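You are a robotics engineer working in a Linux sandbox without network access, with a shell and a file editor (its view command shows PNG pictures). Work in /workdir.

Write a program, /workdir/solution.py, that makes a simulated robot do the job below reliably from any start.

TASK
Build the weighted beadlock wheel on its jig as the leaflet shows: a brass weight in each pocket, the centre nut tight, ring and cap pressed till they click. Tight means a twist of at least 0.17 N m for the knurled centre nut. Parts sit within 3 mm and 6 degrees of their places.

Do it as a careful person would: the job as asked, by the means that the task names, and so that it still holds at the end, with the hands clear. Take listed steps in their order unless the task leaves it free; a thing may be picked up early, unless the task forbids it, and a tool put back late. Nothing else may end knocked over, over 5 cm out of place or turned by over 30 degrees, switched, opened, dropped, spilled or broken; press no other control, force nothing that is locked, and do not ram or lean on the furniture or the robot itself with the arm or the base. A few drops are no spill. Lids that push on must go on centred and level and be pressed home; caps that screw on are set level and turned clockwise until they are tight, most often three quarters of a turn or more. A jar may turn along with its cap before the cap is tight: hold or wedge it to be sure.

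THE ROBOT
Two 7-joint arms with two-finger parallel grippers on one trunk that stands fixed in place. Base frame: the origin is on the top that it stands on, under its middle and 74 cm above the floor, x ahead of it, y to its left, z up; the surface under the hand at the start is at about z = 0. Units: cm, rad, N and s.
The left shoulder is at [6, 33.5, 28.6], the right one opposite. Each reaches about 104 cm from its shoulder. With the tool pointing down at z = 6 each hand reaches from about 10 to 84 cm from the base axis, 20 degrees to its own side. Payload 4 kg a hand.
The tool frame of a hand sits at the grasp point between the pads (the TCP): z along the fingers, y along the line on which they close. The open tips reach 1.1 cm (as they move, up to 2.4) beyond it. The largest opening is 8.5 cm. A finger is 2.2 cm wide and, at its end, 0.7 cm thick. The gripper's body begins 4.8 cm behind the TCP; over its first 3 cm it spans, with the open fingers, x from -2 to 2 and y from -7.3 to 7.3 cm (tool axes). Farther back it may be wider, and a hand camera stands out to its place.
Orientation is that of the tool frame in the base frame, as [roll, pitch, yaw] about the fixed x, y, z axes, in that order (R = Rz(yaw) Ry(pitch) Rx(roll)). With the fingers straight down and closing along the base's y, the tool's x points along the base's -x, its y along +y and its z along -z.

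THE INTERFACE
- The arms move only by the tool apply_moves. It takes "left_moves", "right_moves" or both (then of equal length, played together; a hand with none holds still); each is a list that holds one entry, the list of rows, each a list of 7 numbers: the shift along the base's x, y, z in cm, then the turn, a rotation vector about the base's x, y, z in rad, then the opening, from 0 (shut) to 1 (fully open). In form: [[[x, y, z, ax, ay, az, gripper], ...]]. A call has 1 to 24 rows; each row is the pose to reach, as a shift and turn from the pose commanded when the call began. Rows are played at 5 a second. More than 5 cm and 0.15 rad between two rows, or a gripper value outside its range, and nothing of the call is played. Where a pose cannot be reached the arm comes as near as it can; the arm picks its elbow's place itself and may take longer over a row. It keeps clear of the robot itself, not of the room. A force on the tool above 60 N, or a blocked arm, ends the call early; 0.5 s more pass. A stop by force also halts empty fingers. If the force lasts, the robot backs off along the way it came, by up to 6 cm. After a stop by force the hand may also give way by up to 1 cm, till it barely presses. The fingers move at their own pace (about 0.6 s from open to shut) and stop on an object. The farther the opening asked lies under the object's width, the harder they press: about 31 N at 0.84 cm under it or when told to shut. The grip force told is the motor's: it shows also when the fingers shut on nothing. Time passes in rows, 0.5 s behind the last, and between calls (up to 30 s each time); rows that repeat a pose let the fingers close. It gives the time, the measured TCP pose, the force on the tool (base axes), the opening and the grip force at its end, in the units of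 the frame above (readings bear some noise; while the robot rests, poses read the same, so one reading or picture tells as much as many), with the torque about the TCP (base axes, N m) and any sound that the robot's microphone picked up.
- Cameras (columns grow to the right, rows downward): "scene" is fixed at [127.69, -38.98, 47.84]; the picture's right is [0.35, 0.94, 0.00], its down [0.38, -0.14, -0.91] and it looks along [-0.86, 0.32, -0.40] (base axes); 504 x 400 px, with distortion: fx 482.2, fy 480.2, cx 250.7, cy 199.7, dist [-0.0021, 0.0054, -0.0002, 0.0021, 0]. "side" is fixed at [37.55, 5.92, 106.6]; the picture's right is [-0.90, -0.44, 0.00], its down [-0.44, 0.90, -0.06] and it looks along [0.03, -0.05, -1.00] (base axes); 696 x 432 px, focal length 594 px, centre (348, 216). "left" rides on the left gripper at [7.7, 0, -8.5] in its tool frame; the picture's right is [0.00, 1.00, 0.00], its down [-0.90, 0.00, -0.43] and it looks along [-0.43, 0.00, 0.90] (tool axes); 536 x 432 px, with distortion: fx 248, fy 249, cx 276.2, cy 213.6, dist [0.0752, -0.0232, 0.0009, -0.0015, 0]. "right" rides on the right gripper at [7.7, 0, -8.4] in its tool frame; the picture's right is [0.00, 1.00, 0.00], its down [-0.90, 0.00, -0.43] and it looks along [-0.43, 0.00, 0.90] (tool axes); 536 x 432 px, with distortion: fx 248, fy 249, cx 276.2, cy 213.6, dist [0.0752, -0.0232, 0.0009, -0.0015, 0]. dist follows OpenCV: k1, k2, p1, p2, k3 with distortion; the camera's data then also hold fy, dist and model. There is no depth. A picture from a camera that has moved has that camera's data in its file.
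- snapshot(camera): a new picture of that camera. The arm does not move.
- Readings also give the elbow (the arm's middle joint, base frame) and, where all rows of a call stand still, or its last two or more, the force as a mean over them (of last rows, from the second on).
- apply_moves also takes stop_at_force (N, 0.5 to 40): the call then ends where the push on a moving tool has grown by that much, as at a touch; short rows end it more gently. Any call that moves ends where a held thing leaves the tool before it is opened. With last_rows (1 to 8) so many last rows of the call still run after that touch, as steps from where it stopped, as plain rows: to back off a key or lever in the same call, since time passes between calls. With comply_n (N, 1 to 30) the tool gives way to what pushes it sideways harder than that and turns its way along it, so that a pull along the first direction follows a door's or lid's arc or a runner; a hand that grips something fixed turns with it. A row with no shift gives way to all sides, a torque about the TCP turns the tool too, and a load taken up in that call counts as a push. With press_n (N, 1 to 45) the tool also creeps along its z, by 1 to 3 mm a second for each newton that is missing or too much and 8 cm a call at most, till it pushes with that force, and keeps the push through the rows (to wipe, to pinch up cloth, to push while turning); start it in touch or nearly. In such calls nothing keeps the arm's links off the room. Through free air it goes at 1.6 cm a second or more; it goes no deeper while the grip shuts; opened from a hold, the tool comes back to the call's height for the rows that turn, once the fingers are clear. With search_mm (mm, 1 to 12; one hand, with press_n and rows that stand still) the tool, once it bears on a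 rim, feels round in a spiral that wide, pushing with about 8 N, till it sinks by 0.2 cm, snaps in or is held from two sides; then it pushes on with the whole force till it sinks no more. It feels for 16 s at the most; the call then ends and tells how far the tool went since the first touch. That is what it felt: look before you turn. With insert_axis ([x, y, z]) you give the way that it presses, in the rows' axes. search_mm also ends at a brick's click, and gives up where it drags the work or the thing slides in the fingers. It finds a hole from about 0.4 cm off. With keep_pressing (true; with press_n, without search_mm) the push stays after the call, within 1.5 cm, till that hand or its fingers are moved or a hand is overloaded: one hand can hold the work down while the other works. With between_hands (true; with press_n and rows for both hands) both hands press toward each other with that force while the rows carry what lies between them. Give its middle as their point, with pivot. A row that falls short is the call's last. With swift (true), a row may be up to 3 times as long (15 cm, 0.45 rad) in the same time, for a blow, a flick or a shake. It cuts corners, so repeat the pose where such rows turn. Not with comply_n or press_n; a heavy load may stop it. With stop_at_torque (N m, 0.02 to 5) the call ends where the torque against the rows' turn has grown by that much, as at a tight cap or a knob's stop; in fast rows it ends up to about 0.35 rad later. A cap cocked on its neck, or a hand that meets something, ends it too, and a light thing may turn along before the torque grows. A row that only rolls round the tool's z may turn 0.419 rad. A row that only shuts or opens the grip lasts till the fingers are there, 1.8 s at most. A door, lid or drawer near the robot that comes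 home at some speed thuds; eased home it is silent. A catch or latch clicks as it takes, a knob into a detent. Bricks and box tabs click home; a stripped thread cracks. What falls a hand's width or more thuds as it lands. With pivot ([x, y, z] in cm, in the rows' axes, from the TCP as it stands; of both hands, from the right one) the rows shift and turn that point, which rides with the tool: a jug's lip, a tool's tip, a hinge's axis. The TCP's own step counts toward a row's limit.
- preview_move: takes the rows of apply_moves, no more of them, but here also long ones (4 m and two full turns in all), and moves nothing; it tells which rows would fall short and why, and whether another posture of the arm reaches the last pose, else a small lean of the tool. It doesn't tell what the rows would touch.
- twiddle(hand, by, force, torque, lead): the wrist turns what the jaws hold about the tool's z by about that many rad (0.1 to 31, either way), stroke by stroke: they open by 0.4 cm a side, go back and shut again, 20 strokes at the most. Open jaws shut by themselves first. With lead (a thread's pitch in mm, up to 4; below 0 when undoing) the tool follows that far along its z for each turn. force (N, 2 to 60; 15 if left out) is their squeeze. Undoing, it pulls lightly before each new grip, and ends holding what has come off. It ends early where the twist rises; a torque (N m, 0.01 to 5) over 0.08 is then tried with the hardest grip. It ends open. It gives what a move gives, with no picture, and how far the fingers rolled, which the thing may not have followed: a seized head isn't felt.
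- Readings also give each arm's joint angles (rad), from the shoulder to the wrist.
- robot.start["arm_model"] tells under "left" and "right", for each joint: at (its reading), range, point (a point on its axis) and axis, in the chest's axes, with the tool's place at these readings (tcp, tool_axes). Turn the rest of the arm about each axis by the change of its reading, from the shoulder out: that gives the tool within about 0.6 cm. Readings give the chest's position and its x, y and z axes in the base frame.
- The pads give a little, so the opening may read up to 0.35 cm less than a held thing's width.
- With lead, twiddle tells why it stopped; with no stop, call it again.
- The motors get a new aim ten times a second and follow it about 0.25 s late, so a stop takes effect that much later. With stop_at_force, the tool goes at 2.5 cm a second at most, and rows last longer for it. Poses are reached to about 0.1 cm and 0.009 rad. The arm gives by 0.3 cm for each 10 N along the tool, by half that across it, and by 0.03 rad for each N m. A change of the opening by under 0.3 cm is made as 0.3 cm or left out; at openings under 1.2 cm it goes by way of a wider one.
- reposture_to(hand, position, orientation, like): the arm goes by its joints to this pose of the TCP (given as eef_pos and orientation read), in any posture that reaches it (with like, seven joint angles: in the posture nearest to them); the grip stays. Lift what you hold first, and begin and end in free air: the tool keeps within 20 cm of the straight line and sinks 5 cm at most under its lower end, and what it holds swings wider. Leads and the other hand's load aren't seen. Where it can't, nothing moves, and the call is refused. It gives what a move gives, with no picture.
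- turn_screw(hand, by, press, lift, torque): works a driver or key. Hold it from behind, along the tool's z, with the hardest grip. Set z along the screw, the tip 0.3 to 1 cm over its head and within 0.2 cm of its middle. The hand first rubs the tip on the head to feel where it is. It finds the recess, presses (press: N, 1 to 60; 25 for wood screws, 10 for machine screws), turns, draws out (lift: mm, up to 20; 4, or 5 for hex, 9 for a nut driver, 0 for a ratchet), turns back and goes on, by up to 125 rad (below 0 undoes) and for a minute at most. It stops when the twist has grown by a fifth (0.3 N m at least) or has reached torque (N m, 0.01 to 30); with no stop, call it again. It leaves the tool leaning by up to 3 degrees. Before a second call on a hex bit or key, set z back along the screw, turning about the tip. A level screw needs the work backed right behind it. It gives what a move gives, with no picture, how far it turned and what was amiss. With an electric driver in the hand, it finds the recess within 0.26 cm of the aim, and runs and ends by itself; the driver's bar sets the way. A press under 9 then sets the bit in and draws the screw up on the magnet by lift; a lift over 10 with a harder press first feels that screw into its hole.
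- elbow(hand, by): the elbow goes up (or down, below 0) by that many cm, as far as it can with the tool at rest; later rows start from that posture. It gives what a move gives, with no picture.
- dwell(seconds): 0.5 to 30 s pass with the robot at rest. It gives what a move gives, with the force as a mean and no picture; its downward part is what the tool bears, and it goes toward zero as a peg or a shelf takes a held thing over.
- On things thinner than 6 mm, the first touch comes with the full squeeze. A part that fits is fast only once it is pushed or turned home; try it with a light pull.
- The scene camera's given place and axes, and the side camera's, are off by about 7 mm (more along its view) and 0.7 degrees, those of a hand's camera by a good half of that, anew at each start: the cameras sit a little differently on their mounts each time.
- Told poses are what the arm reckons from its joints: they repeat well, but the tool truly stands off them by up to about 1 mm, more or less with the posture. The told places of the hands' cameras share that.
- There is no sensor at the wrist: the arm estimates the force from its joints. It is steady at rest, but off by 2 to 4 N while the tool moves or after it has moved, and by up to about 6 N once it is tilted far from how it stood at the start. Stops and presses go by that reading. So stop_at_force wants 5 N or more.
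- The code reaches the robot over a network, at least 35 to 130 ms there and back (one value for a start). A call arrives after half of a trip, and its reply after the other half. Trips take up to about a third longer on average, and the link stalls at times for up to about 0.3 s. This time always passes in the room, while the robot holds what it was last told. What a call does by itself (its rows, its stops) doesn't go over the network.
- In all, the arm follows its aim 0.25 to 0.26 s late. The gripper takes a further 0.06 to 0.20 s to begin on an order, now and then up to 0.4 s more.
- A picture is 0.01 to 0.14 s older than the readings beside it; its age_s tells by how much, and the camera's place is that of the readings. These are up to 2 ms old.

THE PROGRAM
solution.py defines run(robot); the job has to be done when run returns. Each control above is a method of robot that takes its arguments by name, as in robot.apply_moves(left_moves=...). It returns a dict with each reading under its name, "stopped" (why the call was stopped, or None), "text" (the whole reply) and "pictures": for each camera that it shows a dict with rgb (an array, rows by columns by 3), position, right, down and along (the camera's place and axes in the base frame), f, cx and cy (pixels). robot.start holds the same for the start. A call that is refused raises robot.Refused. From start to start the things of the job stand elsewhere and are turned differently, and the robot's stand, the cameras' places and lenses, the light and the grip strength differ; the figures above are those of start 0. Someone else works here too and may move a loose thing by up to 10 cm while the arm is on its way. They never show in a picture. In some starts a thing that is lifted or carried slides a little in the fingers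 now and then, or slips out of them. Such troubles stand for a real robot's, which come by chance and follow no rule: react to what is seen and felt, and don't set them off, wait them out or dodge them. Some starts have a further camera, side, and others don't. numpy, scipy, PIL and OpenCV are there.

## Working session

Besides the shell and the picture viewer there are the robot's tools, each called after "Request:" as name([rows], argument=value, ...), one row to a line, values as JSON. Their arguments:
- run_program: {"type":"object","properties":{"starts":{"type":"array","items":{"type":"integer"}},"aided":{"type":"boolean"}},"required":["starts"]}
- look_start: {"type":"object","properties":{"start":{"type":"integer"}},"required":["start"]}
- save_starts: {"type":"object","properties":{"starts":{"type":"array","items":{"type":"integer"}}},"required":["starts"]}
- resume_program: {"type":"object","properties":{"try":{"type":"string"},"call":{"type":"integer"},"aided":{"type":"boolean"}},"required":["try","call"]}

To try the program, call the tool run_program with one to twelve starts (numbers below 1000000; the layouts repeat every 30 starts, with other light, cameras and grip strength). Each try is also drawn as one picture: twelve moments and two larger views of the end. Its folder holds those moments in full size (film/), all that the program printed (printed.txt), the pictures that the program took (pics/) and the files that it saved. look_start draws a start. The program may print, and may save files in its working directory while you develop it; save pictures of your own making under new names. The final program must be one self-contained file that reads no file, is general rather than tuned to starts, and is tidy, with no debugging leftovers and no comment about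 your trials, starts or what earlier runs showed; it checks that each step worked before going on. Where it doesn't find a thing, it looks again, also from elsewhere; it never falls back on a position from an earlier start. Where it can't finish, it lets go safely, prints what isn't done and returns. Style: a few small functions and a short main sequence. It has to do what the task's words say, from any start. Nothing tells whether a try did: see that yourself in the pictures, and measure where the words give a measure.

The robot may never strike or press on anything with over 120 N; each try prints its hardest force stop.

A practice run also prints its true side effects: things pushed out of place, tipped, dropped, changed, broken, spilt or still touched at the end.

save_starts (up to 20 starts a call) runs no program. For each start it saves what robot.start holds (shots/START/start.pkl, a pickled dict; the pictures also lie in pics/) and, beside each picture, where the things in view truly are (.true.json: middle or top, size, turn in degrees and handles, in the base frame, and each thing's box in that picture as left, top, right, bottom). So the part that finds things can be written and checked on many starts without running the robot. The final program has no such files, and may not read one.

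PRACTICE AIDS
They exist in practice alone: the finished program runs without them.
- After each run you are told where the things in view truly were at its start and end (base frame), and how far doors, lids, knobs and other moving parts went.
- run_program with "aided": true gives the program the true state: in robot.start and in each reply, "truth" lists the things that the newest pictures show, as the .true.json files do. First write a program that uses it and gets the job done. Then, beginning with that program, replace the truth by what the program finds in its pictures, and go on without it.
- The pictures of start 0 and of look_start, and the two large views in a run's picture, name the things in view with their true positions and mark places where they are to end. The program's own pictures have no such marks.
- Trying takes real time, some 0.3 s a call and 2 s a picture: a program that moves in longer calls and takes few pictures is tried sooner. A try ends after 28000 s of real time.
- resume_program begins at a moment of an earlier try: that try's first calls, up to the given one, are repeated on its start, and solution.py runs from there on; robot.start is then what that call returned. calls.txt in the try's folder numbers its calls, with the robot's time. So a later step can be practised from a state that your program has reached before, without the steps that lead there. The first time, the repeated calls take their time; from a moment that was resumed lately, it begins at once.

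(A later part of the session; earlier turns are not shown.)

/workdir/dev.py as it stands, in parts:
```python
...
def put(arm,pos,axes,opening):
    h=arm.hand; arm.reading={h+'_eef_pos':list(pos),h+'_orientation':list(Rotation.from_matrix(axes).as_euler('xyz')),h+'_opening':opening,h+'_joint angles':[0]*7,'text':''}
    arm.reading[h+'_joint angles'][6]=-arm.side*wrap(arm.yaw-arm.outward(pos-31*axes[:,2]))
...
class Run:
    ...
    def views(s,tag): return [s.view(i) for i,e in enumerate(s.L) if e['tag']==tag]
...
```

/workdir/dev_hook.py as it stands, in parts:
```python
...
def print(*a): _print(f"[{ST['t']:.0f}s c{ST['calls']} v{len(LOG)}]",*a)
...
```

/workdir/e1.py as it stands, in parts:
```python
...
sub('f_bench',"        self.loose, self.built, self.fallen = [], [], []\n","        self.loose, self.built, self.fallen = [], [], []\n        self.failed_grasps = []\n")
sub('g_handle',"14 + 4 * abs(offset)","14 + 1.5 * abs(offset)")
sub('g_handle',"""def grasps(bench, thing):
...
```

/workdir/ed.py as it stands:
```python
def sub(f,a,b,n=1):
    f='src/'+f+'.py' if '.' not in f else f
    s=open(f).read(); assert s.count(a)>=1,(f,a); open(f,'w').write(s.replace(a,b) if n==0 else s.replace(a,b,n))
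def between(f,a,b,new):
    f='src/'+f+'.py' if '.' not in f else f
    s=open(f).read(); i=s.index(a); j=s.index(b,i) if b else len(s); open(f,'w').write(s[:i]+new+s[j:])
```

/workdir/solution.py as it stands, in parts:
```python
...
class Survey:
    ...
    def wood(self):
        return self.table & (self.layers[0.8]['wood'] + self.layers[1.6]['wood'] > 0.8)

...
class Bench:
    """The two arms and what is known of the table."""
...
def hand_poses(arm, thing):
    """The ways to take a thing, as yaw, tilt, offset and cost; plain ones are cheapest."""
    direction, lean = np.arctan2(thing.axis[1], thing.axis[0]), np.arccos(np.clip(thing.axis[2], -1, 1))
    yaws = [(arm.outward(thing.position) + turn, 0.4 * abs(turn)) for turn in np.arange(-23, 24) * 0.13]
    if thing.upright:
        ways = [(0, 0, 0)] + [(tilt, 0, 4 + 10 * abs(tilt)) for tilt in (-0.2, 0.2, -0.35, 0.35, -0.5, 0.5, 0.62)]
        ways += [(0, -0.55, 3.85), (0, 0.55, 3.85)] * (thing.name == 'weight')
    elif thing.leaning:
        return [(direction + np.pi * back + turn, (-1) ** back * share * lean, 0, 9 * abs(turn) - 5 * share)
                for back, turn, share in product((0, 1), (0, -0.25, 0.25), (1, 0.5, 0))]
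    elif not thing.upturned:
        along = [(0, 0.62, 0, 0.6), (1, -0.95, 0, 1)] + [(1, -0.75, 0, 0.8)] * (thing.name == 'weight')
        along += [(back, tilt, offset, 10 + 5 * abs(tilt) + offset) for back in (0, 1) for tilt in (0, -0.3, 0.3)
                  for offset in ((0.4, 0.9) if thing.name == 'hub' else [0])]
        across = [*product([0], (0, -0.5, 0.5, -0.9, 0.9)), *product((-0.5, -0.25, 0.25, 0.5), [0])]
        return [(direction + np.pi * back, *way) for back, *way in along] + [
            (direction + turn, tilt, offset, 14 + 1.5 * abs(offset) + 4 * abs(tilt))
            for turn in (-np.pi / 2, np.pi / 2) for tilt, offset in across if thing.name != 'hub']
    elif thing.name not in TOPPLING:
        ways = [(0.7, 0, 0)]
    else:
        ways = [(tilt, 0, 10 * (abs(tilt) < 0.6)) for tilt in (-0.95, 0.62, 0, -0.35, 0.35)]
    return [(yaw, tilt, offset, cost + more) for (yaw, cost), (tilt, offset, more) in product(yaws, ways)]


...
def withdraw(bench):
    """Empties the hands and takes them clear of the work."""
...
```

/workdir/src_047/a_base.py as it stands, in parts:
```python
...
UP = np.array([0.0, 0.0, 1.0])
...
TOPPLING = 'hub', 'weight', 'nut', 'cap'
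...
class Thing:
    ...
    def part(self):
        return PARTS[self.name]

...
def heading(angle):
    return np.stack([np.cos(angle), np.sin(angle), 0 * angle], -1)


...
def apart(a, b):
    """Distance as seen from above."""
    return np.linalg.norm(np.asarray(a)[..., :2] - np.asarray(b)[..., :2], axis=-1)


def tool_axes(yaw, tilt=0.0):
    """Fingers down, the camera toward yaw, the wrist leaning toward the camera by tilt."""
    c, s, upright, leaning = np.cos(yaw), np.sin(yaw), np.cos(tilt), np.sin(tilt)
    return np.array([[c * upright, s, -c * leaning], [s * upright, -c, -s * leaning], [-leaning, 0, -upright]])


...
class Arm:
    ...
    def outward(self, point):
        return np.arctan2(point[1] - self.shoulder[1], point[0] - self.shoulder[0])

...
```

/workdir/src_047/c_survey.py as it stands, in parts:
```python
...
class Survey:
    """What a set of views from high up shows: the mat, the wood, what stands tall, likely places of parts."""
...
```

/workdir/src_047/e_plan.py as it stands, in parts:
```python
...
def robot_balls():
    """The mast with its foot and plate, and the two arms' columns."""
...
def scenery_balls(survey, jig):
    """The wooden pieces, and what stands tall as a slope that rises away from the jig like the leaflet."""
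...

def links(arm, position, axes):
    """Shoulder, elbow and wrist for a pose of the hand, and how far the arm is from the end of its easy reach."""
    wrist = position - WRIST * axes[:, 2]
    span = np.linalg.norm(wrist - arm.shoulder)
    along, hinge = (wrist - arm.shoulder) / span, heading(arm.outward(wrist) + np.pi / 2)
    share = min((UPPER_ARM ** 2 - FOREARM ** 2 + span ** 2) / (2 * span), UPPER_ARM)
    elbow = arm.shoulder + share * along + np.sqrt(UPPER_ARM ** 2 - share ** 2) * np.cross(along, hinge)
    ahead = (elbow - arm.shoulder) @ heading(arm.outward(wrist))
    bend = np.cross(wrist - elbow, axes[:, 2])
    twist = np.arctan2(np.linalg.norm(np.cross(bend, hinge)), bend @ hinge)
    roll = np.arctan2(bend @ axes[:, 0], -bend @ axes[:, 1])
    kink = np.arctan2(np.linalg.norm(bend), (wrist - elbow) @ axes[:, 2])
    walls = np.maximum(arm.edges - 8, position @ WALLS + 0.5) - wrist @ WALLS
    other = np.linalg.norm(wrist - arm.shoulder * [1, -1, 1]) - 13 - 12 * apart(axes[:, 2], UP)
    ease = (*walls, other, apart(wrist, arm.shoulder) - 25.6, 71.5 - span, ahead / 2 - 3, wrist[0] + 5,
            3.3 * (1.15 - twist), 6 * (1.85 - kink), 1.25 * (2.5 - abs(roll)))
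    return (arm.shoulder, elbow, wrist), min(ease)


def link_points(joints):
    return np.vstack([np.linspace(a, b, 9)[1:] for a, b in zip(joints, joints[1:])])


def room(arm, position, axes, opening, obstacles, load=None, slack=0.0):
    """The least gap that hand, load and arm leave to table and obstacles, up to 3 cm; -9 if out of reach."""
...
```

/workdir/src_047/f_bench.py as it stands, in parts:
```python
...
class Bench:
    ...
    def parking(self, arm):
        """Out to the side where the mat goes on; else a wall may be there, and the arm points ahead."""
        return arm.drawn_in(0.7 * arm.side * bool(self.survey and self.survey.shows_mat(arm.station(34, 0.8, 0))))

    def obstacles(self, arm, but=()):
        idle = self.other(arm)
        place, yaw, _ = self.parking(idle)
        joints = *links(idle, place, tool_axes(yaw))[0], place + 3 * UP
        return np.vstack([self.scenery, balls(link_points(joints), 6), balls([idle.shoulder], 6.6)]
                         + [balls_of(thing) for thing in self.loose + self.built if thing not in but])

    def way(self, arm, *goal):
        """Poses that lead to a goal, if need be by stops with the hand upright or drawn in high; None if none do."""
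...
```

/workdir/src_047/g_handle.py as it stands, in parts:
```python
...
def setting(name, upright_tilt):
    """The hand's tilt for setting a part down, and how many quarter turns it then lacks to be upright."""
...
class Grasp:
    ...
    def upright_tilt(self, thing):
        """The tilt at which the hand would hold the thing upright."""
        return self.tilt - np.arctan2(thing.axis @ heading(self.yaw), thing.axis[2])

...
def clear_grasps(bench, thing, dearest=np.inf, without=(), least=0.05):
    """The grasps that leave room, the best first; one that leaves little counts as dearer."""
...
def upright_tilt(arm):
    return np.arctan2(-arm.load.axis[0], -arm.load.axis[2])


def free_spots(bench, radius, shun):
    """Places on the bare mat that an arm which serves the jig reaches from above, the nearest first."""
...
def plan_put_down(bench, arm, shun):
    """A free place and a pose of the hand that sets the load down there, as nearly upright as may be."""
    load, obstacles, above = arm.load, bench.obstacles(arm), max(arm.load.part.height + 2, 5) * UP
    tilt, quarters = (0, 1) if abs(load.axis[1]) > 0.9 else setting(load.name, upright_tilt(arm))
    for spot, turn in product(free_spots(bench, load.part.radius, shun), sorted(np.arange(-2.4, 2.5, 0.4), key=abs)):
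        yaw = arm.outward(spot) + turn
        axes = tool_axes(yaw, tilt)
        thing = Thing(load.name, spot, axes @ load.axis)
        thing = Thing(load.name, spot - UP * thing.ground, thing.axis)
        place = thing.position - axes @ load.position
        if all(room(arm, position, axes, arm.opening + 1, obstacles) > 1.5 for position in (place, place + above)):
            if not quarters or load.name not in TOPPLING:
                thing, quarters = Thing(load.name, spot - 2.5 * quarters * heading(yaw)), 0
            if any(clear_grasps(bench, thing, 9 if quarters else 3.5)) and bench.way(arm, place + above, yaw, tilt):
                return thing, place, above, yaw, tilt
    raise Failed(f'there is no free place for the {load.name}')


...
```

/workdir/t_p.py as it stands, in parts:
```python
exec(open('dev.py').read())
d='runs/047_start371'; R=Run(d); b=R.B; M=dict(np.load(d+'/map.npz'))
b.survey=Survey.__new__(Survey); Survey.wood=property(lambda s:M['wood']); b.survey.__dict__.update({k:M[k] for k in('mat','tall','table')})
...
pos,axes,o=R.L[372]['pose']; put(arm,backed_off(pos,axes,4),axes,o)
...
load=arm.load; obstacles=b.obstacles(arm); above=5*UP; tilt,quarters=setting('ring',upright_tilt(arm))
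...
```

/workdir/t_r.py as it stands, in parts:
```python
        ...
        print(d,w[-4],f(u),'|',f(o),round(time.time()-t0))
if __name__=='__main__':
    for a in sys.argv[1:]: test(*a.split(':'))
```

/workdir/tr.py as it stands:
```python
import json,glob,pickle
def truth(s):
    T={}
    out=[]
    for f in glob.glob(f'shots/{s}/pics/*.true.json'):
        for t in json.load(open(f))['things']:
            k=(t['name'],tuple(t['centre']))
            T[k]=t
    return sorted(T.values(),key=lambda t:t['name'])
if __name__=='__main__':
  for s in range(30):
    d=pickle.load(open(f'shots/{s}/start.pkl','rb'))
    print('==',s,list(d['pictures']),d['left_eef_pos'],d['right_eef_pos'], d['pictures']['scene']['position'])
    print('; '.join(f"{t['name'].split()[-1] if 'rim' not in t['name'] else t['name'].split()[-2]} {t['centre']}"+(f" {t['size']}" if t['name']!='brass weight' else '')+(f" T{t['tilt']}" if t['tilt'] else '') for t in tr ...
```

```bash
cd /workdir && cat >> t_p.py <<'E'
src=open('src/e_plan.py').read(); i=src.index('def links'); j=src.index('def link_points')
exec(src[i:j].replace('def links','def links2').replace('min(ease)','ease'))
names='wx wl wr other near span ahead behind twist kink roll'.split()
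def scan(S,tilt,arm):
    cnt=collections.Counter(); ok=[]
    for spot,turn in product(S,np.arange(-2.4,2.5,0.4)):
        yaw=arm.outward(spot)+turn; axes=tool_axes(yaw,tilt)
        th=Thing('ring',spot,axes@load.axis); th=Thing('ring',spot-UP*th.ground,th.axis); place=th.position-axes@load.position
        e=np.minimum(links2(arm,place,axes)[1],links2(arm,place+above,axes)[1])
        bad=tuple(n for n,x in zip(names,e) if x<0)
        if len(bad)<2: cnt[bad]+=1
        if not bad: ok.append((spot[:2],round(turn,1),round(apart(spot,arm.shoulder)),round(place[2],1),round(min(room(arm,p,axes,arm.opening+1,obstacles) for p in (place,place+above)),1)))
    print(tilt,dict(cnt)); return ok
for o in scan(S,-1.15,arm)[::3]: print(o)
for t in (-1.05,-0.98): print(len([o for o in scan(S,t,arm) if o[-1]>1.5]))
E
python t_p.py | tail -24; grep -l "ax\[.* -1\. *\] q0.[3-9].* T1[78]" runs/0[34]*/log.txt | head -20
```

```text
jig [30.6  -0.18  0.  ] edges [77.5  69.5  69.75] [np.True_, np.True_] [41.15 -7.97  7.58]
784 -1.15
[(-9.0, 10146), (np.float64(-5.2), 1), (np.float64(-5.0), 1), (np.float64(-4.9), 2), (np.float64(-4.8), 4), (np.float64(-4.6), 6), (np.float64(-4.5), 6), (np.float64(-4.4), 2), (np.float64(-4.3), 4), (np.float64(-4.2), 1), (np.float64(-4.1), 3), (np.float64(-4.0), 1), (np.float64(-1.5), 1), (np.float64(-0.4), 1), (np.float64(-0.1), 1), (np.float64(0.6), 10), (np.float64(0.8), 1), (np.float64(1.1), 1)] 3.9588799476623535
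-1.15 {('roll',): 738, ('kink',): 8, ('other',): 23, (): 46, ('wx',): 30, ('twist',): 443, ('span',): 305, ('wr',): 41}
(array([46.,  4.]), np.float64(1.6), 55, np.float64(2.8), np.float64(-4.8))
(array([46.,  6.]), np.float64(1.6), 56, np.float64(2.8), np.float64(-4.9))
(array([42., 10.]), np.float64(1.6), 56, np.float64(2.8), np.float64(-4.1))
(array([40., 12.]), np.float64(1.6), 57, np.float64(2.8), np.float64(-4.8))
(array([44., 12.]), np.float64(1.6), 59, np.float64(2.8), np.float64(-4.3))
(array([46., 12.]), np.float64(1.6), 60, np.float64(2.8), np.float64(-4.8))
(array([42., 16.]), np.float64(1.6), 61, np.float64(2.8), np.float64(-4.1))
(array([42., 18.]), np.float64(1.6), 63, np.float64(2.8), np.float64(-4.5))
(array([20., 24.]), np.float64(1.6), 59, np.float64(2.8), np.float64(0.6))
(array([18., 24.]), np.float64(1.6), 58, np.float64(2.8), np.float64(0.6))
(array([18., 26.]), np.float64(1.6), 60, np.float64(2.8), np.float64(0.6))
(array([16., 28.]), np.float64(1.6), 62, np.float64(2.8), np.float64(1.1))
(array([ 60., -42.]), np.float64(-1.6), 55, np.float64(2.8), np.float64(-4.3))
(array([ 60., -48.]), np.float64(-1.6), 56, np.float64(2.8), np.float64(-4.3))
(array([ 56., -56.]), np.float64(-1.6), 55, np.float64(2.8), np.float64(-4.1))
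(array([ 52., -64.]), np.float64(-1.6), 55, np.float64(2.8), np.float64(-1.5))
-1.05 {('roll',): 796, ('kink',): 11, ('other',): 86, (): 140, ('twist',): 484, ('span',): 1174, ('wx',): 33, ('wr',): 51}
36
-0.98 {('roll',): 871, (): 283, ('wx',): 40, ('kink',): 13, ('other',): 140, ('span',): 1335, ('twist',): 463, ('wr',): 88}
108
runs/033_start229/log.txt
runs/037_start211/log.txt
runs/037_start216/log.txt
runs/038_start253/log.txt
runs/039_start255/log.txt
runs/039_start256/log.txt
runs/039_start258/log.txt
runs/039_start259/log.txt
runs/039_start260/log.txt
runs/040_start254/log.txt
runs/047_start371/log.txt
```

```bash
cd /workdir && cat > t_e.py <<'E'
from ed import *
sub('g_handle',"""    tilt, quarters = (0, 1) if abs(load.axis[1]) > 0.9 else setting(load.name, upright_tilt(arm))
    for spot, turn in product(free_spots(bench, load.part.radius, shun), sorted(np.arange(-2.4, 2.5, 0.4), key=abs)):
""","""    best, quarters = (0, 1) if abs(load.axis[1]) > 0.9 else setting(load.name, upright_tilt(arm))
    ends_upright = not quarters or load.name not in TOPPLING
    tilts, turns = sorted({best, max(best, -1.05)}), sorted(np.arange(-2.4, 2.5, 0.4), key=abs)
    for tilt, spot, turn in product(tilts, free_spots(bench, load.part.radius, shun), turns):
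""")
sub('g_handle',"""            if not quarters or load.name not in TOPPLING:
                thing, quarters = Thing(load.name, spot - 2.5 * quarters * heading(yaw)), 0
            if any(clear_grasps(bench, thing, 9 if quarters else 3.5)) and bench.way(arm, place + above, yaw, tilt):
""","""            thing = Thing(load.name, spot - 2.5 * quarters * heading(yaw)) if ends_upright else thing
            if any(clear_grasps(bench, thing, 3.5 if ends_upright else 9)) and bench.way(arm, place + above, yaw, tilt):
""")
E
python t_e.py; grep -v "~" runs/047_start388/log.txt | cut -c1-200 | tail -16; echo; grep -v "~" runs/047_start376/log.txt | cut -c1-200 | tail -12
```

```text
[1789s c860 v224] == cap
[1801s c864 v226]   inspect cap[29.12 -5.31] -> cap[29.04 -5.24  1.13] ax[-0.57 -0.82  0.  ] q0.34 err[-0.   -0.04 -0.07] T90
[1801s c864 v226] Trying again, as the cap cannot be gripped where it is.
[1801s c864 v226] == cap
[1811s c868 v228]   inspect cap[29.04 -5.24] -> cap[29.02 -5.23  1.13] ax[-0.57 -0.82  0.  ] q0.31 err[-0.02 -0.03 -0.07] T90
[1811s c868 v228] Trying again, as the cap cannot be gripped where it is.
[1811s c868 v228] == cap
[1821s c872 v230]   inspect cap[29.02 -5.23] -> cap[29.11 -5.29  1.13] ax[-0.58 -0.81  0.  ] q0.33 err[ 0.06 -0.08 -0.07] T90
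[1821s c872 v230] Trying again, as the cap cannot be gripped where it is.
[1821s c872 v230] == cap
[1832s c876 v232]   inspect cap[29.11 -5.29] -> cap[29.07 -5.26  1.13] ax[-0.58 -0.82  0.  ] q0.33 err[ 0.02 -0.05 -0.07] T90
[1832s c876 v232] Trying again, as the cap cannot be gripped where it is.
[1832s c876 v232] == cap
[1842s c880 v234]   inspect cap[29.07 -5.26] -> cap[29.09 -5.3   1.13] ax[-0.59 -0.81  0.  ] q0.33 err[ 0.03 -0.09 -0.07] T90
[1842s c880 v234] Stopped, as the cap cannot be gripped where it is. Not done: cap.
[1852s c881 v234] wall 2808 cpu 173 MB 410

[350s c172 v64]   inspect hub[  3.07 -24.51] -> hub[  3.04 -24.52   1.32] ax[ 0.89 -0.43 -0.11] q0.43 err[ 0.03 -0.1  -0.03] T97
[350s c172 v64]   roll_out False
[350s c172 v64] Trying again, as the hub cannot be gripped where it is.
[350s c172 v64] == hub
[357s c176 v66]   inspect hub[  3.04 -24.52] -> hub[  3.04 -24.53   1.32] ax[ 0.9  -0.43 -0.11] q0.42 err[ 0.04 -0.1  -0.03] T97
[357s c176 v66]   roll_out False
[357s c176 v66] Trying again, as the hub cannot be gripped where it is.
[357s c176 v66] == hub
[365s c180 v68]   inspect hub[  3.04 -24.53] -> hub[  3.05 -24.57   1.32] ax[ 0.9  -0.43 -0.11] q0.42 err[ 0.05 -0.14 -0.03] T97
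[365s c180 v68]   roll_out False
[365s c180 v68] Stopped, as the hub cannot be gripped where it is. Not done: hub, disc, inner rim, weight, plate, tyre, outer rim, ring, nut, cap.
[381s c183 v68] wall 421 cpu 56 MB 355
```

```bash
cd /workdir && cat > t_q.py <<'E'
exec(open('dev.py').read())
import collections
def load_state(d,call,last):
    R=Run(d); b=R.B; M=dict(np.load(d+'/map.npz'))
    b.survey=Survey.__new__(Survey); Survey.wood=property(lambda s:M['wood']); b.survey.__dict__.update({k:M[k] for k in('mat','tall','table')})
    b.jig=b.arms[0].jig; C=R.D['checks'][call]; mk=lambda L:[Thing(n,np.array(p),np.array(a),q) for n,p,a,q in L]
    b.loose=mk(C['loose']); b.built=mk(C['built']); b.scenery=np.vstack([robot_balls(),scenery_balls(b.survey,b.jig)])
    for a in b.arms: a.edges=b.survey.edges; p,y,t=b.parking(a); put(a,p,tool_axes(y),4)
    b.active=b.arms[C['active']]
    return R,b
if __name__=='__main__':
  for d,call,name in (('runs/047_start388',876,'cap'),('runs/047_start376',180,'hub')):
    R,b=load_state(d,call,0); th=[t for t in b.loose if t.name==name][0]; print(b.jig,th.middle,th.axis)
    direction=np.arctan2(th.axis[1],th.axis[0]); out=[]
    for arm in b.arms:
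        ob=b.obstacles(arm,but=[th])
        for turn in (0,np.pi,np.pi/2,-np.pi/2):
            for tilt in np.arange(-1.1,1.15,0.1):
                try: r=Grasp(arm,direction+turn,tilt,0,1,0.6).room(th,ob)
                except Failed: r=None
                if r is not None and r>-1: out.append((arm.hand,round(turn,1),round(tilt,1),round(r,2)))
    print(out)
E
python t_q.py | sed 's/np.float64//g'
```

```text
[ 25.5  -10.05   0.  ] [28.72 -5.75  1.13] [-0.58 -0.82  0.  ]
[('left', 0, (-0.5), (-0.3)), ('left', 0, (-0.4), (-0.52)), ('left', 0, (-0.3), (-0.83)), ('left', 3.1, (0.3), (-0.83)), ('left', 3.1, (0.4), (-0.52)), ('left', 3.1, (0.5), (-0.3)), ('left', 3.1, (0.6), (-0.12)), ('right', 3.1, (0.3), (-0.83)), ('right', 3.1, (0.4), (-0.52)), ('right', 3.1, (0.5), (-0.3)), ('right', 3.1, (0.6), (-0.12)), ('right', 3.1, (0.7), (0.73)), ('right', 3.1, (0.8), (-0.46))]Traceback (most recent call last):
  File "/workdir/t_q.py", line 13, in <module>
    R,b=load_state(d,call,0); th=[t for t in b.loose if t.name==name][0]; print(b.jig,th.middle,th.axis)
        ~~~~~~~~~~^^^^^^^^^^
  File "/workdir/t_q.py", line 6, in load_state
    b.jig=b.arms[0].jig; C=R.D['checks'][call]; mk=lambda L:[Thing(n,np.array(p),np.array(a),q) for n,p,a,q in L]
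                           ~~~~~~~~~~~~~^^^^^^
KeyError: 180
```

```bash
cd /workdir && cat > t_e.py <<'E'
from ed import *
sub('g_handle',"""        along += [(back, tilt, offset, 10 + 5 * abs(tilt) + offset) for back in (0, 1) for tilt in (0, -0.3, 0.3)
                  for offset in ((0.4, 0.9) if thing.name == 'hub' else [0])]
""","""        along += [(back, tilt, offset, 10 + 7 * abs(tilt) + offset) for tilt in (0, -0.3, 0.3, -0.7, 0.7)
                  for back, offset in product((0, 1), (0.4, 0.9) if thing.name == 'hub' else [0])]
""")
E
python t_e.py; cat > mk_multi.py <<'E'
"""mk_multi.py RUN:CALL:TIME:expr ... : resume experiments chosen by the robot's time"""
import sys,glob,pickle,base64
ALL={}
for a in sys.argv[1:]:
    run,call,t,expr=a.split(':'); run='runs/'+run; D=pickle.load(open(run+'/views.pkl','rb'))
    ALL[float(t)]=dict(mount={h:list(map(float,m)) for h,m in D['mount'].items()},jig={h:list(map(float,m)) for h,m in D['jig'].items()},map=base64.b64encode(open(run+'/map.npz','rb').read()),check=D['checks'].get(int(call)),expr=expr)
s=''.join(open(x).read() for x in sorted(glob.glob('src/*.py')))+open('dev_hook.py').read()
s+=f"\nALL={ALL!r}\n"+'''
def _run(robot):
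    import io,base64
    S=ALL[min(ALL,key=lambda t:abs(t-robot.start['time_s']))]; CHECK=S['check']
    b=Bench(robot); b.survey=Survey.__new__(Survey); M=dict(np.load(io.BytesIO(base64.b64decode(S['map'])))); Survey.wood=property(lambda s,f=Survey.wood.fget:f(s) if hasattr(s,'layers') else M['wood']); b.survey.__dict__.update({k:M[k] for k in('mat','tall','table')})
    for a in b.arms: a.mount=np.array(S['mount'][a.hand]); a.jig=np.array(S['jig'][a.hand]); a.edges=b.survey.edges
    b.jig=b.arms[0].jig; b.built=[Thing('jig',b.jig)]; b.scenery=np.vstack([robot_balls(),scenery_balls(b.survey,b.jig)])
    if CHECK:
        mk=lambda L:[Thing(n,np.array(p),np.array(a),q) for n,p,a,q in L]
        b.loose,b.built,b.pockets,b.filled=mk(CHECK['loose']),mk(CHECK['built']),np.array(CHECK['pockets']),np.array(CHECK['filled']); b.active=b.arms[CHECK['active']]
    try: exec(S['expr'])
    except Stuck as e: print('STUCK',e)
    withdraw(b)
'''
open('solution.py','w').write(s)
E
grep -E "^ *(199|876|1379)\b" runs/047_start366/calls.txt runs/047_start388/calls.txt runs/047_start371/calls.txt | cut -c1-150
python mk_multi.py "047_start366:199:393:b.active=b.arms[1];b.mishaps.add('weight');b.take_stock(b.overview());persist(b,clear_jig)" "047_start388:876:1832:b.mishaps.add('cap');persist(b,build,'cap')" "047_start371:1379:2517:b.mishaps.add('ring');persist(b,build,'ring')"; python -c "import ast;ast.parse(open('solution.py').read())"
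```

```text
runs/047_start366/calls.txt:199 392.8 s snapshot
runs/047_start388/calls.txt:199 360.4 s snapshot
runs/047_start388/calls.txt:876 1831.7 s snapshot
runs/047_start371/calls.txt:199 358.0 s snapshot
runs/047_start371/calls.txt:876 1610.1 s apply_moves
runs/047_start371/calls.txt:1379 2517.4 s snapshot
```

Request:
resume_program(try="runs/047_start366", call=199, aided=true)

```text
start 366: the program ran to its end; ended at 579 s after 85 calls; force stops 0; side effects: none; picture: runs/048_start366/film.png
truly, at the start (base frame, cm): hex hub middle [32.9, -3.4, 3.9], turned -108.0 degrees; brass disc middle [22.1, -47.2, 0.4], turned 30.0 degrees; inner rim middle [14.2, -8.9, 0.9], turned 141.0 degrees; trail tyre middle [37.0, 24.6, 1.9], turned -135.0 degrees; retaining plate middle [36.2, -10.5, 0.6], turned -60.0 degrees; spoked outer rim middle [4.2, -13.8, 0.6], turned 31.0 degrees; brass weight middle [26.4, -7.4, 1.9], turned 170.0 degrees; brass weight middle [15.7, 0.3, 1.1], turned -22.0 degrees; brass weight middle [33.4, 9.1, 1.1], turned 3.0 degrees; brass weight middle [26.4, -13.2, 1.9], turned 111.0 degrees; brass weight middle [16.1, -15.8, 1.1], turned -134.0 degrees; brass weight middle [10.6, 6.0, 1.1], turned 115.0 degrees; beadlock ring middle [27.7, -31.1, 2.5], turned -105.0 degrees; knurled centre nut middle [36.3, -49.8, 0.8], turned -24.0 degrees; hub cap middle [37.5, -27.8, 0.6], turned -16.0 degrees; leaflet middle [56.4, -18.0, 13.3], turned -83.0 degrees
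truly, at the end (base frame, cm): hex hub middle [32.9, -3.4, 3.9], turned -108.0 degrees; brass disc middle [22.1, -47.2, 0.4], turned 30.0 degrees; inner rim middle [14.2, -8.9, 0.9], turned 141.0 degrees; trail tyre middle [37.0, 24.6, 1.9], turned -135.0 degrees; retaining plate middle [36.2, -10.5, 0.6], turned -60.0 degrees; spoked outer rim middle [4.2, -13.8, 0.6], turned 31.0 degrees; brass weight middle [39.9, 4.1, 1.1], turned 78.0 degrees; brass weight middle [15.7, 0.3, 1.1], turned -22.0 degrees; brass weight middle [33.4, 9.1, 1.1], turned 3.0 degrees; brass weight middle [34.5, -17.0, 0.5], turned 27.0 degrees; brass weight middle [16.1, -15.8, 1.1], turned -134.0 degrees; brass weight middle [10.6, 6.0, 1.1], turned 115.0 degrees; beadlock ring middle [27.7, -31.1, 2.5], turned -105.0 degrees; knurled centre nut middle [36.3, -49.8, 0.8], turned -24.0 degrees; hub cap middle [37.5, -27.8, 0.6], turned -16.0 degrees
```

Request:
resume_program(try="runs/047_start388", call=876, aided=true)

```text
start 388: the program ran to its end; ended at 1987 s after 81 calls; force stops 0; side effects: none; picture: runs/049_start388/film.png
truly, at the start (base frame, cm): hex hub middle [35.6, -4.7, 3.9], turned 33.0 degrees; brass disc middle [13.8, -20.9, 0.4], turned -21.0 degrees; inner rim middle [36.6, -13.6, 0.9], turned 146.0 degrees; trail tyre middle [33.0, 30.0, 1.9], turned 88.0 degrees; retaining plate middle [12.9, 8.3, 0.6], turned 157.0 degrees; spoked outer rim middle [25.5, -23.8, 0.6], turned 1.0 degrees; brass weight middle [24.6, 21.7, 1.1], turned -152.0 degrees; brass weight middle [29.7, -11.0, 1.9], turned 107.0 degrees; brass weight middle [32.2, 2.2, 1.1], turned -23.0 degrees; brass weight middle [14.9, 20.6, 1.1], turned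 179.0 degrees; brass weight middle [17.0, -0.4, 1.1], turned 4.0 degrees; brass weight middle [31.9, 22.1, 1.1], turned 180.0 degrees; beadlock ring middle [35.0, -35.0, 2.5], turned -93.0 degrees; knurled centre nut middle [20.2, -33.8, 0.8], turned -178.0 degrees; hub cap middle [26.7, -3.8, 0.6], turned 150.0 degrees; leaflet middle [55.2, -8.5, 13.3], turned -88.0 degrees
truly, at the end (base frame, cm): hex hub middle [25.5, -10.0, 6.1], turned 85.0 degrees; brass disc middle [25.5, -10.0, 3.6], turned -89.0 degrees; inner rim middle [25.5, -10.0, 4.9], turned 130.0 degrees; trail tyre middle [25.5, -10.1, 6.3], turned 23.0 degrees; retaining plate middle [25.5, -10.0, 7.1], turned 122.0 degrees; spoked outer rim middle [25.5, -10.0, 8.4], turned 2.0 degrees; brass weight middle [26.0, -8.6, 5.5], turned -148.0 degrees; brass weight middle [24.5, -8.8, 5.5], turned -128.0 degrees; brass weight middle [26.5, -11.2, 5.5], turned 7.0 degrees; brass weight middle [25.0, -11.5, 5.5], turned -177.0 degrees; brass weight middle [24.0, -10.3, 5.5], turned 134.0 degrees; brass weight middle [27.1, -9.8, 5.5], turned -89.0 degrees; beadlock ring middle [25.5, -10.0, 8.9], turned 38.0 degrees; knurled centre nut middle [25.5, -10.0, 9.7], turned 156.0 degrees; hub cap middle [25.5, -10.0, 10.7], turned 82.0 degrees; ring rest middle [35.2, -30.8, 1.1], turned -93.0 degrees
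```

Request:
resume_program(try="runs/047_start371", call=1379, aided=true)

```text
start 371: the program ran to its end; ended at 2634 s after 60 calls; force stops 0; side effects: none; picture: runs/050_start371/film.png
truly, at the start (base frame, cm): hex hub middle [18.2, -21.4, 3.9], turned -145.0 degrees; brass disc middle [39.8, -29.9, 0.4], turned 175.0 degrees; inner rim middle [41.2, 14.4, 0.9], turned -135.0 degrees; trail tyre middle [44.8, 30.4, 1.9], turned 6.0 degrees; retaining plate middle [20.1, 13.6, 0.6], turned -158.0 degrees; spoked outer rim middle [41.1, -0.4, 0.6], turned 162.0 degrees; brass weight middle [47.3, -2.4, 1.1], turned 6.0 degrees; brass weight middle [14.7, 2.2, 1.1], turned 179.0 degrees; brass weight middle [21.8, -6.8, 1.1], turned 28.0 degrees; brass weight middle [53.0, 16.7, 1.1], turned -8.0 degrees; brass weight middle [31.8, 6.1, 0.5], turned 168.0 degrees; brass weight middle [43.5, 21.7, 1.1], turned 83.0 degrees; beadlock ring middle [39.0, -21.2, 2.5], turned -90.0 degrees; knurled centre nut middle [23.5, -29.0, 0.8], turned -48.0 degrees; hub cap middle [20.9, -15.8, 0.6], turned -18.0 degrees; ring rest middle [39.0, -17.0, 1.1], turned -90.0 degrees
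truly, at the end (base frame, cm): hex hub middle [30.5, 0.0, 6.1], turned -90.0 degrees; brass disc middle [30.5, 0.0, 3.7], turned -155.0 degrees; inner rim middle [30.6, -0.1, 4.9], turned -138.0 degrees; trail tyre middle [30.6, -0.1, 6.3], turned -43.0 degrees; retaining plate middle [30.5, 0.0, 7.2], turned -177.0 degrees; spoked outer rim middle [30.5, -0.1, 8.4], turned 144.0 degrees; brass weight middle [31.7, 0.9, 5.5], turned 98.0 degrees; brass weight middle [32.0, -0.5, 5.5], turned 63.0 degrees; brass weight middle [29.1, 0.4, 5.5], turned -97.0 degrees; brass weight middle [29.4, -1.1, 5.5], turned 120.0 degrees; beadlock ring middle [30.5, -0.1, 8.9], turned 3.0 degrees; knurled centre nut middle [23.5, -29.0, 0.8], turned -48.0 degrees; hub cap middle [20.9, -15.8, 0.6], turned -18.0 degrees
```

```bash
cd /workdir && for r in 048_start366 049_start388 050_start371; do grep -v "~" runs/$r/log.txt | grep -v -e sight -e stock | cut -c1-150 | tail -12; grep -c snap runs/$r/log.txt; done; awk 'length>120' src/*.py; cat src/*.py > solution.py; python -m pyflakes solution.py 2>&1 | head; python -c "import solution"; timeout 200 python sim.py 0 5 2>&1 | tail -5 | cut -c1-200; wc -l solution.py; grep -n -i -E "truth|open\(|pickle|start [0-9]|trial|debug" solution.py
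```

```text
[490s c42 v18]   inspect weight[ 25.  -12.5] -> weight[ 23.83 -12.18   1.32] ax[ 0.95 -0.31  0.  ] q0.27 err[-0.02  0.07  0.02] T90
[502s c52 v20]   picked left rel-0.7 tilt0 off0 gap1.1 o2.2 load weight[-0.04  1.1   1.99] ax[ 0. -1.  0.] q0.00
[512s c57 v20]   put down weight[ 34.   -16.     0.52] ax[ 0.47 -0.88 -0.  ] q0.00
[519s c61 v22]   inspect weight[25.16 -6.58] -> weight[25.18 -6.63  1.32] ax[-0.7   0.72  0.  ] q0.37 err[-0.08  0.06  0.02] T91
[549s c75 v24]   picked right rel1.4 tilt0.62 off0 gap1.1 o1.08 load weight[-0.51 -0.    3.1 ] ax[ 0.81  0.   -0.58] q0.00
[566s c81 v24]   put down weight[40.  4.  0.] q0.00
[578s c85 v24] wall 195 cpu 16 MB 287
0
[0s c0 v0] == cap
[1838s c4 v2]   inspect cap[29.07 -5.26] -> cap[29.11 -5.3   1.13] ax[-0.59 -0.81  0.  ] q0.33 err[ 0.06 -0.09 -0.07] T90
[1856s c15 v4]   picked right rel0.1 tilt0.7 off0 gap1.1 o2.27 load cap[-0.05 -0.    2.05] ax[-0.76  0.01  0.64] q0.00
[1863s c17 v4] Trying again, as the cap slipped out of the fingers.
[1938s c54 v20] == cap
[1950s c58 v22]   inspect cap[35.25 25.75] -> cap[35.3  25.79  0.  ] q0.54 err[-0.   -0.01  0.  ]
[1964s c68 v24]   picked left rel0.0 tilt0 off0 gap1.1 o2.24 load cap[-0.03 -0.    2.72] ax[-0.01  0.   -1.  ] q0.00
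[1987s c81 v25] wall 232 cpu 19 MB 291
1
[0s c0 v0] == ring
[2530s c5 v2]   inspect ring[ 40.25 -11.75] -> ring[ 40.19 -11.99   1.9 ] ax[-0. -0. -1.] q0.63 err[-0.01 -0.19 -0.04] T180
[2561s c19 v4]   picked right rel0.8 tilt0.7 off0 gap1.1 o5.64 load ring[ 0.62 -0.    1.68] ax[0.64 0.   0.76] q0.00
[2580s c26 v4]   put down ring[20.45 19.52  0.  ] q0.00
[2592s c31 v6]   inspect ring[20.45 19.52] -> ring[20.38 19.44  0.  ] q0.68 err[ 0.08  0.14 -0.05]
[2605s c41 v8]   picked right rel-0.5 tilt0 off0 gap1.1 o5.68 load ring[ 0.02 -0.    2.05] ax[ 0.    0.01 -1.  ] q0.00
[2615s c48 v9]   lower [ 0.05 -0.04 -0.  ]
[2634s c60 v9] wall 183 cpu 15 MB 146
1
python3.13: No module named pyflakes
== 0 [45.03 -4.49] The wheel is built.
   put weight[ 46. -14.] | weight[ 9. -0.]r t0.2 o0 g1.1 | put weight[18. -2.] | cap[85.  6.]l t-0.5 o0 g1.1 | put cap[60.  0.] | 685s cpu 20
== 5 [30.46 -4.99] The wheel is built.
   weight[30. -7.]r t0 o0.55 g1.1 | put weight[22.  0.] | 654s cpu 19
1626 solution.py
```

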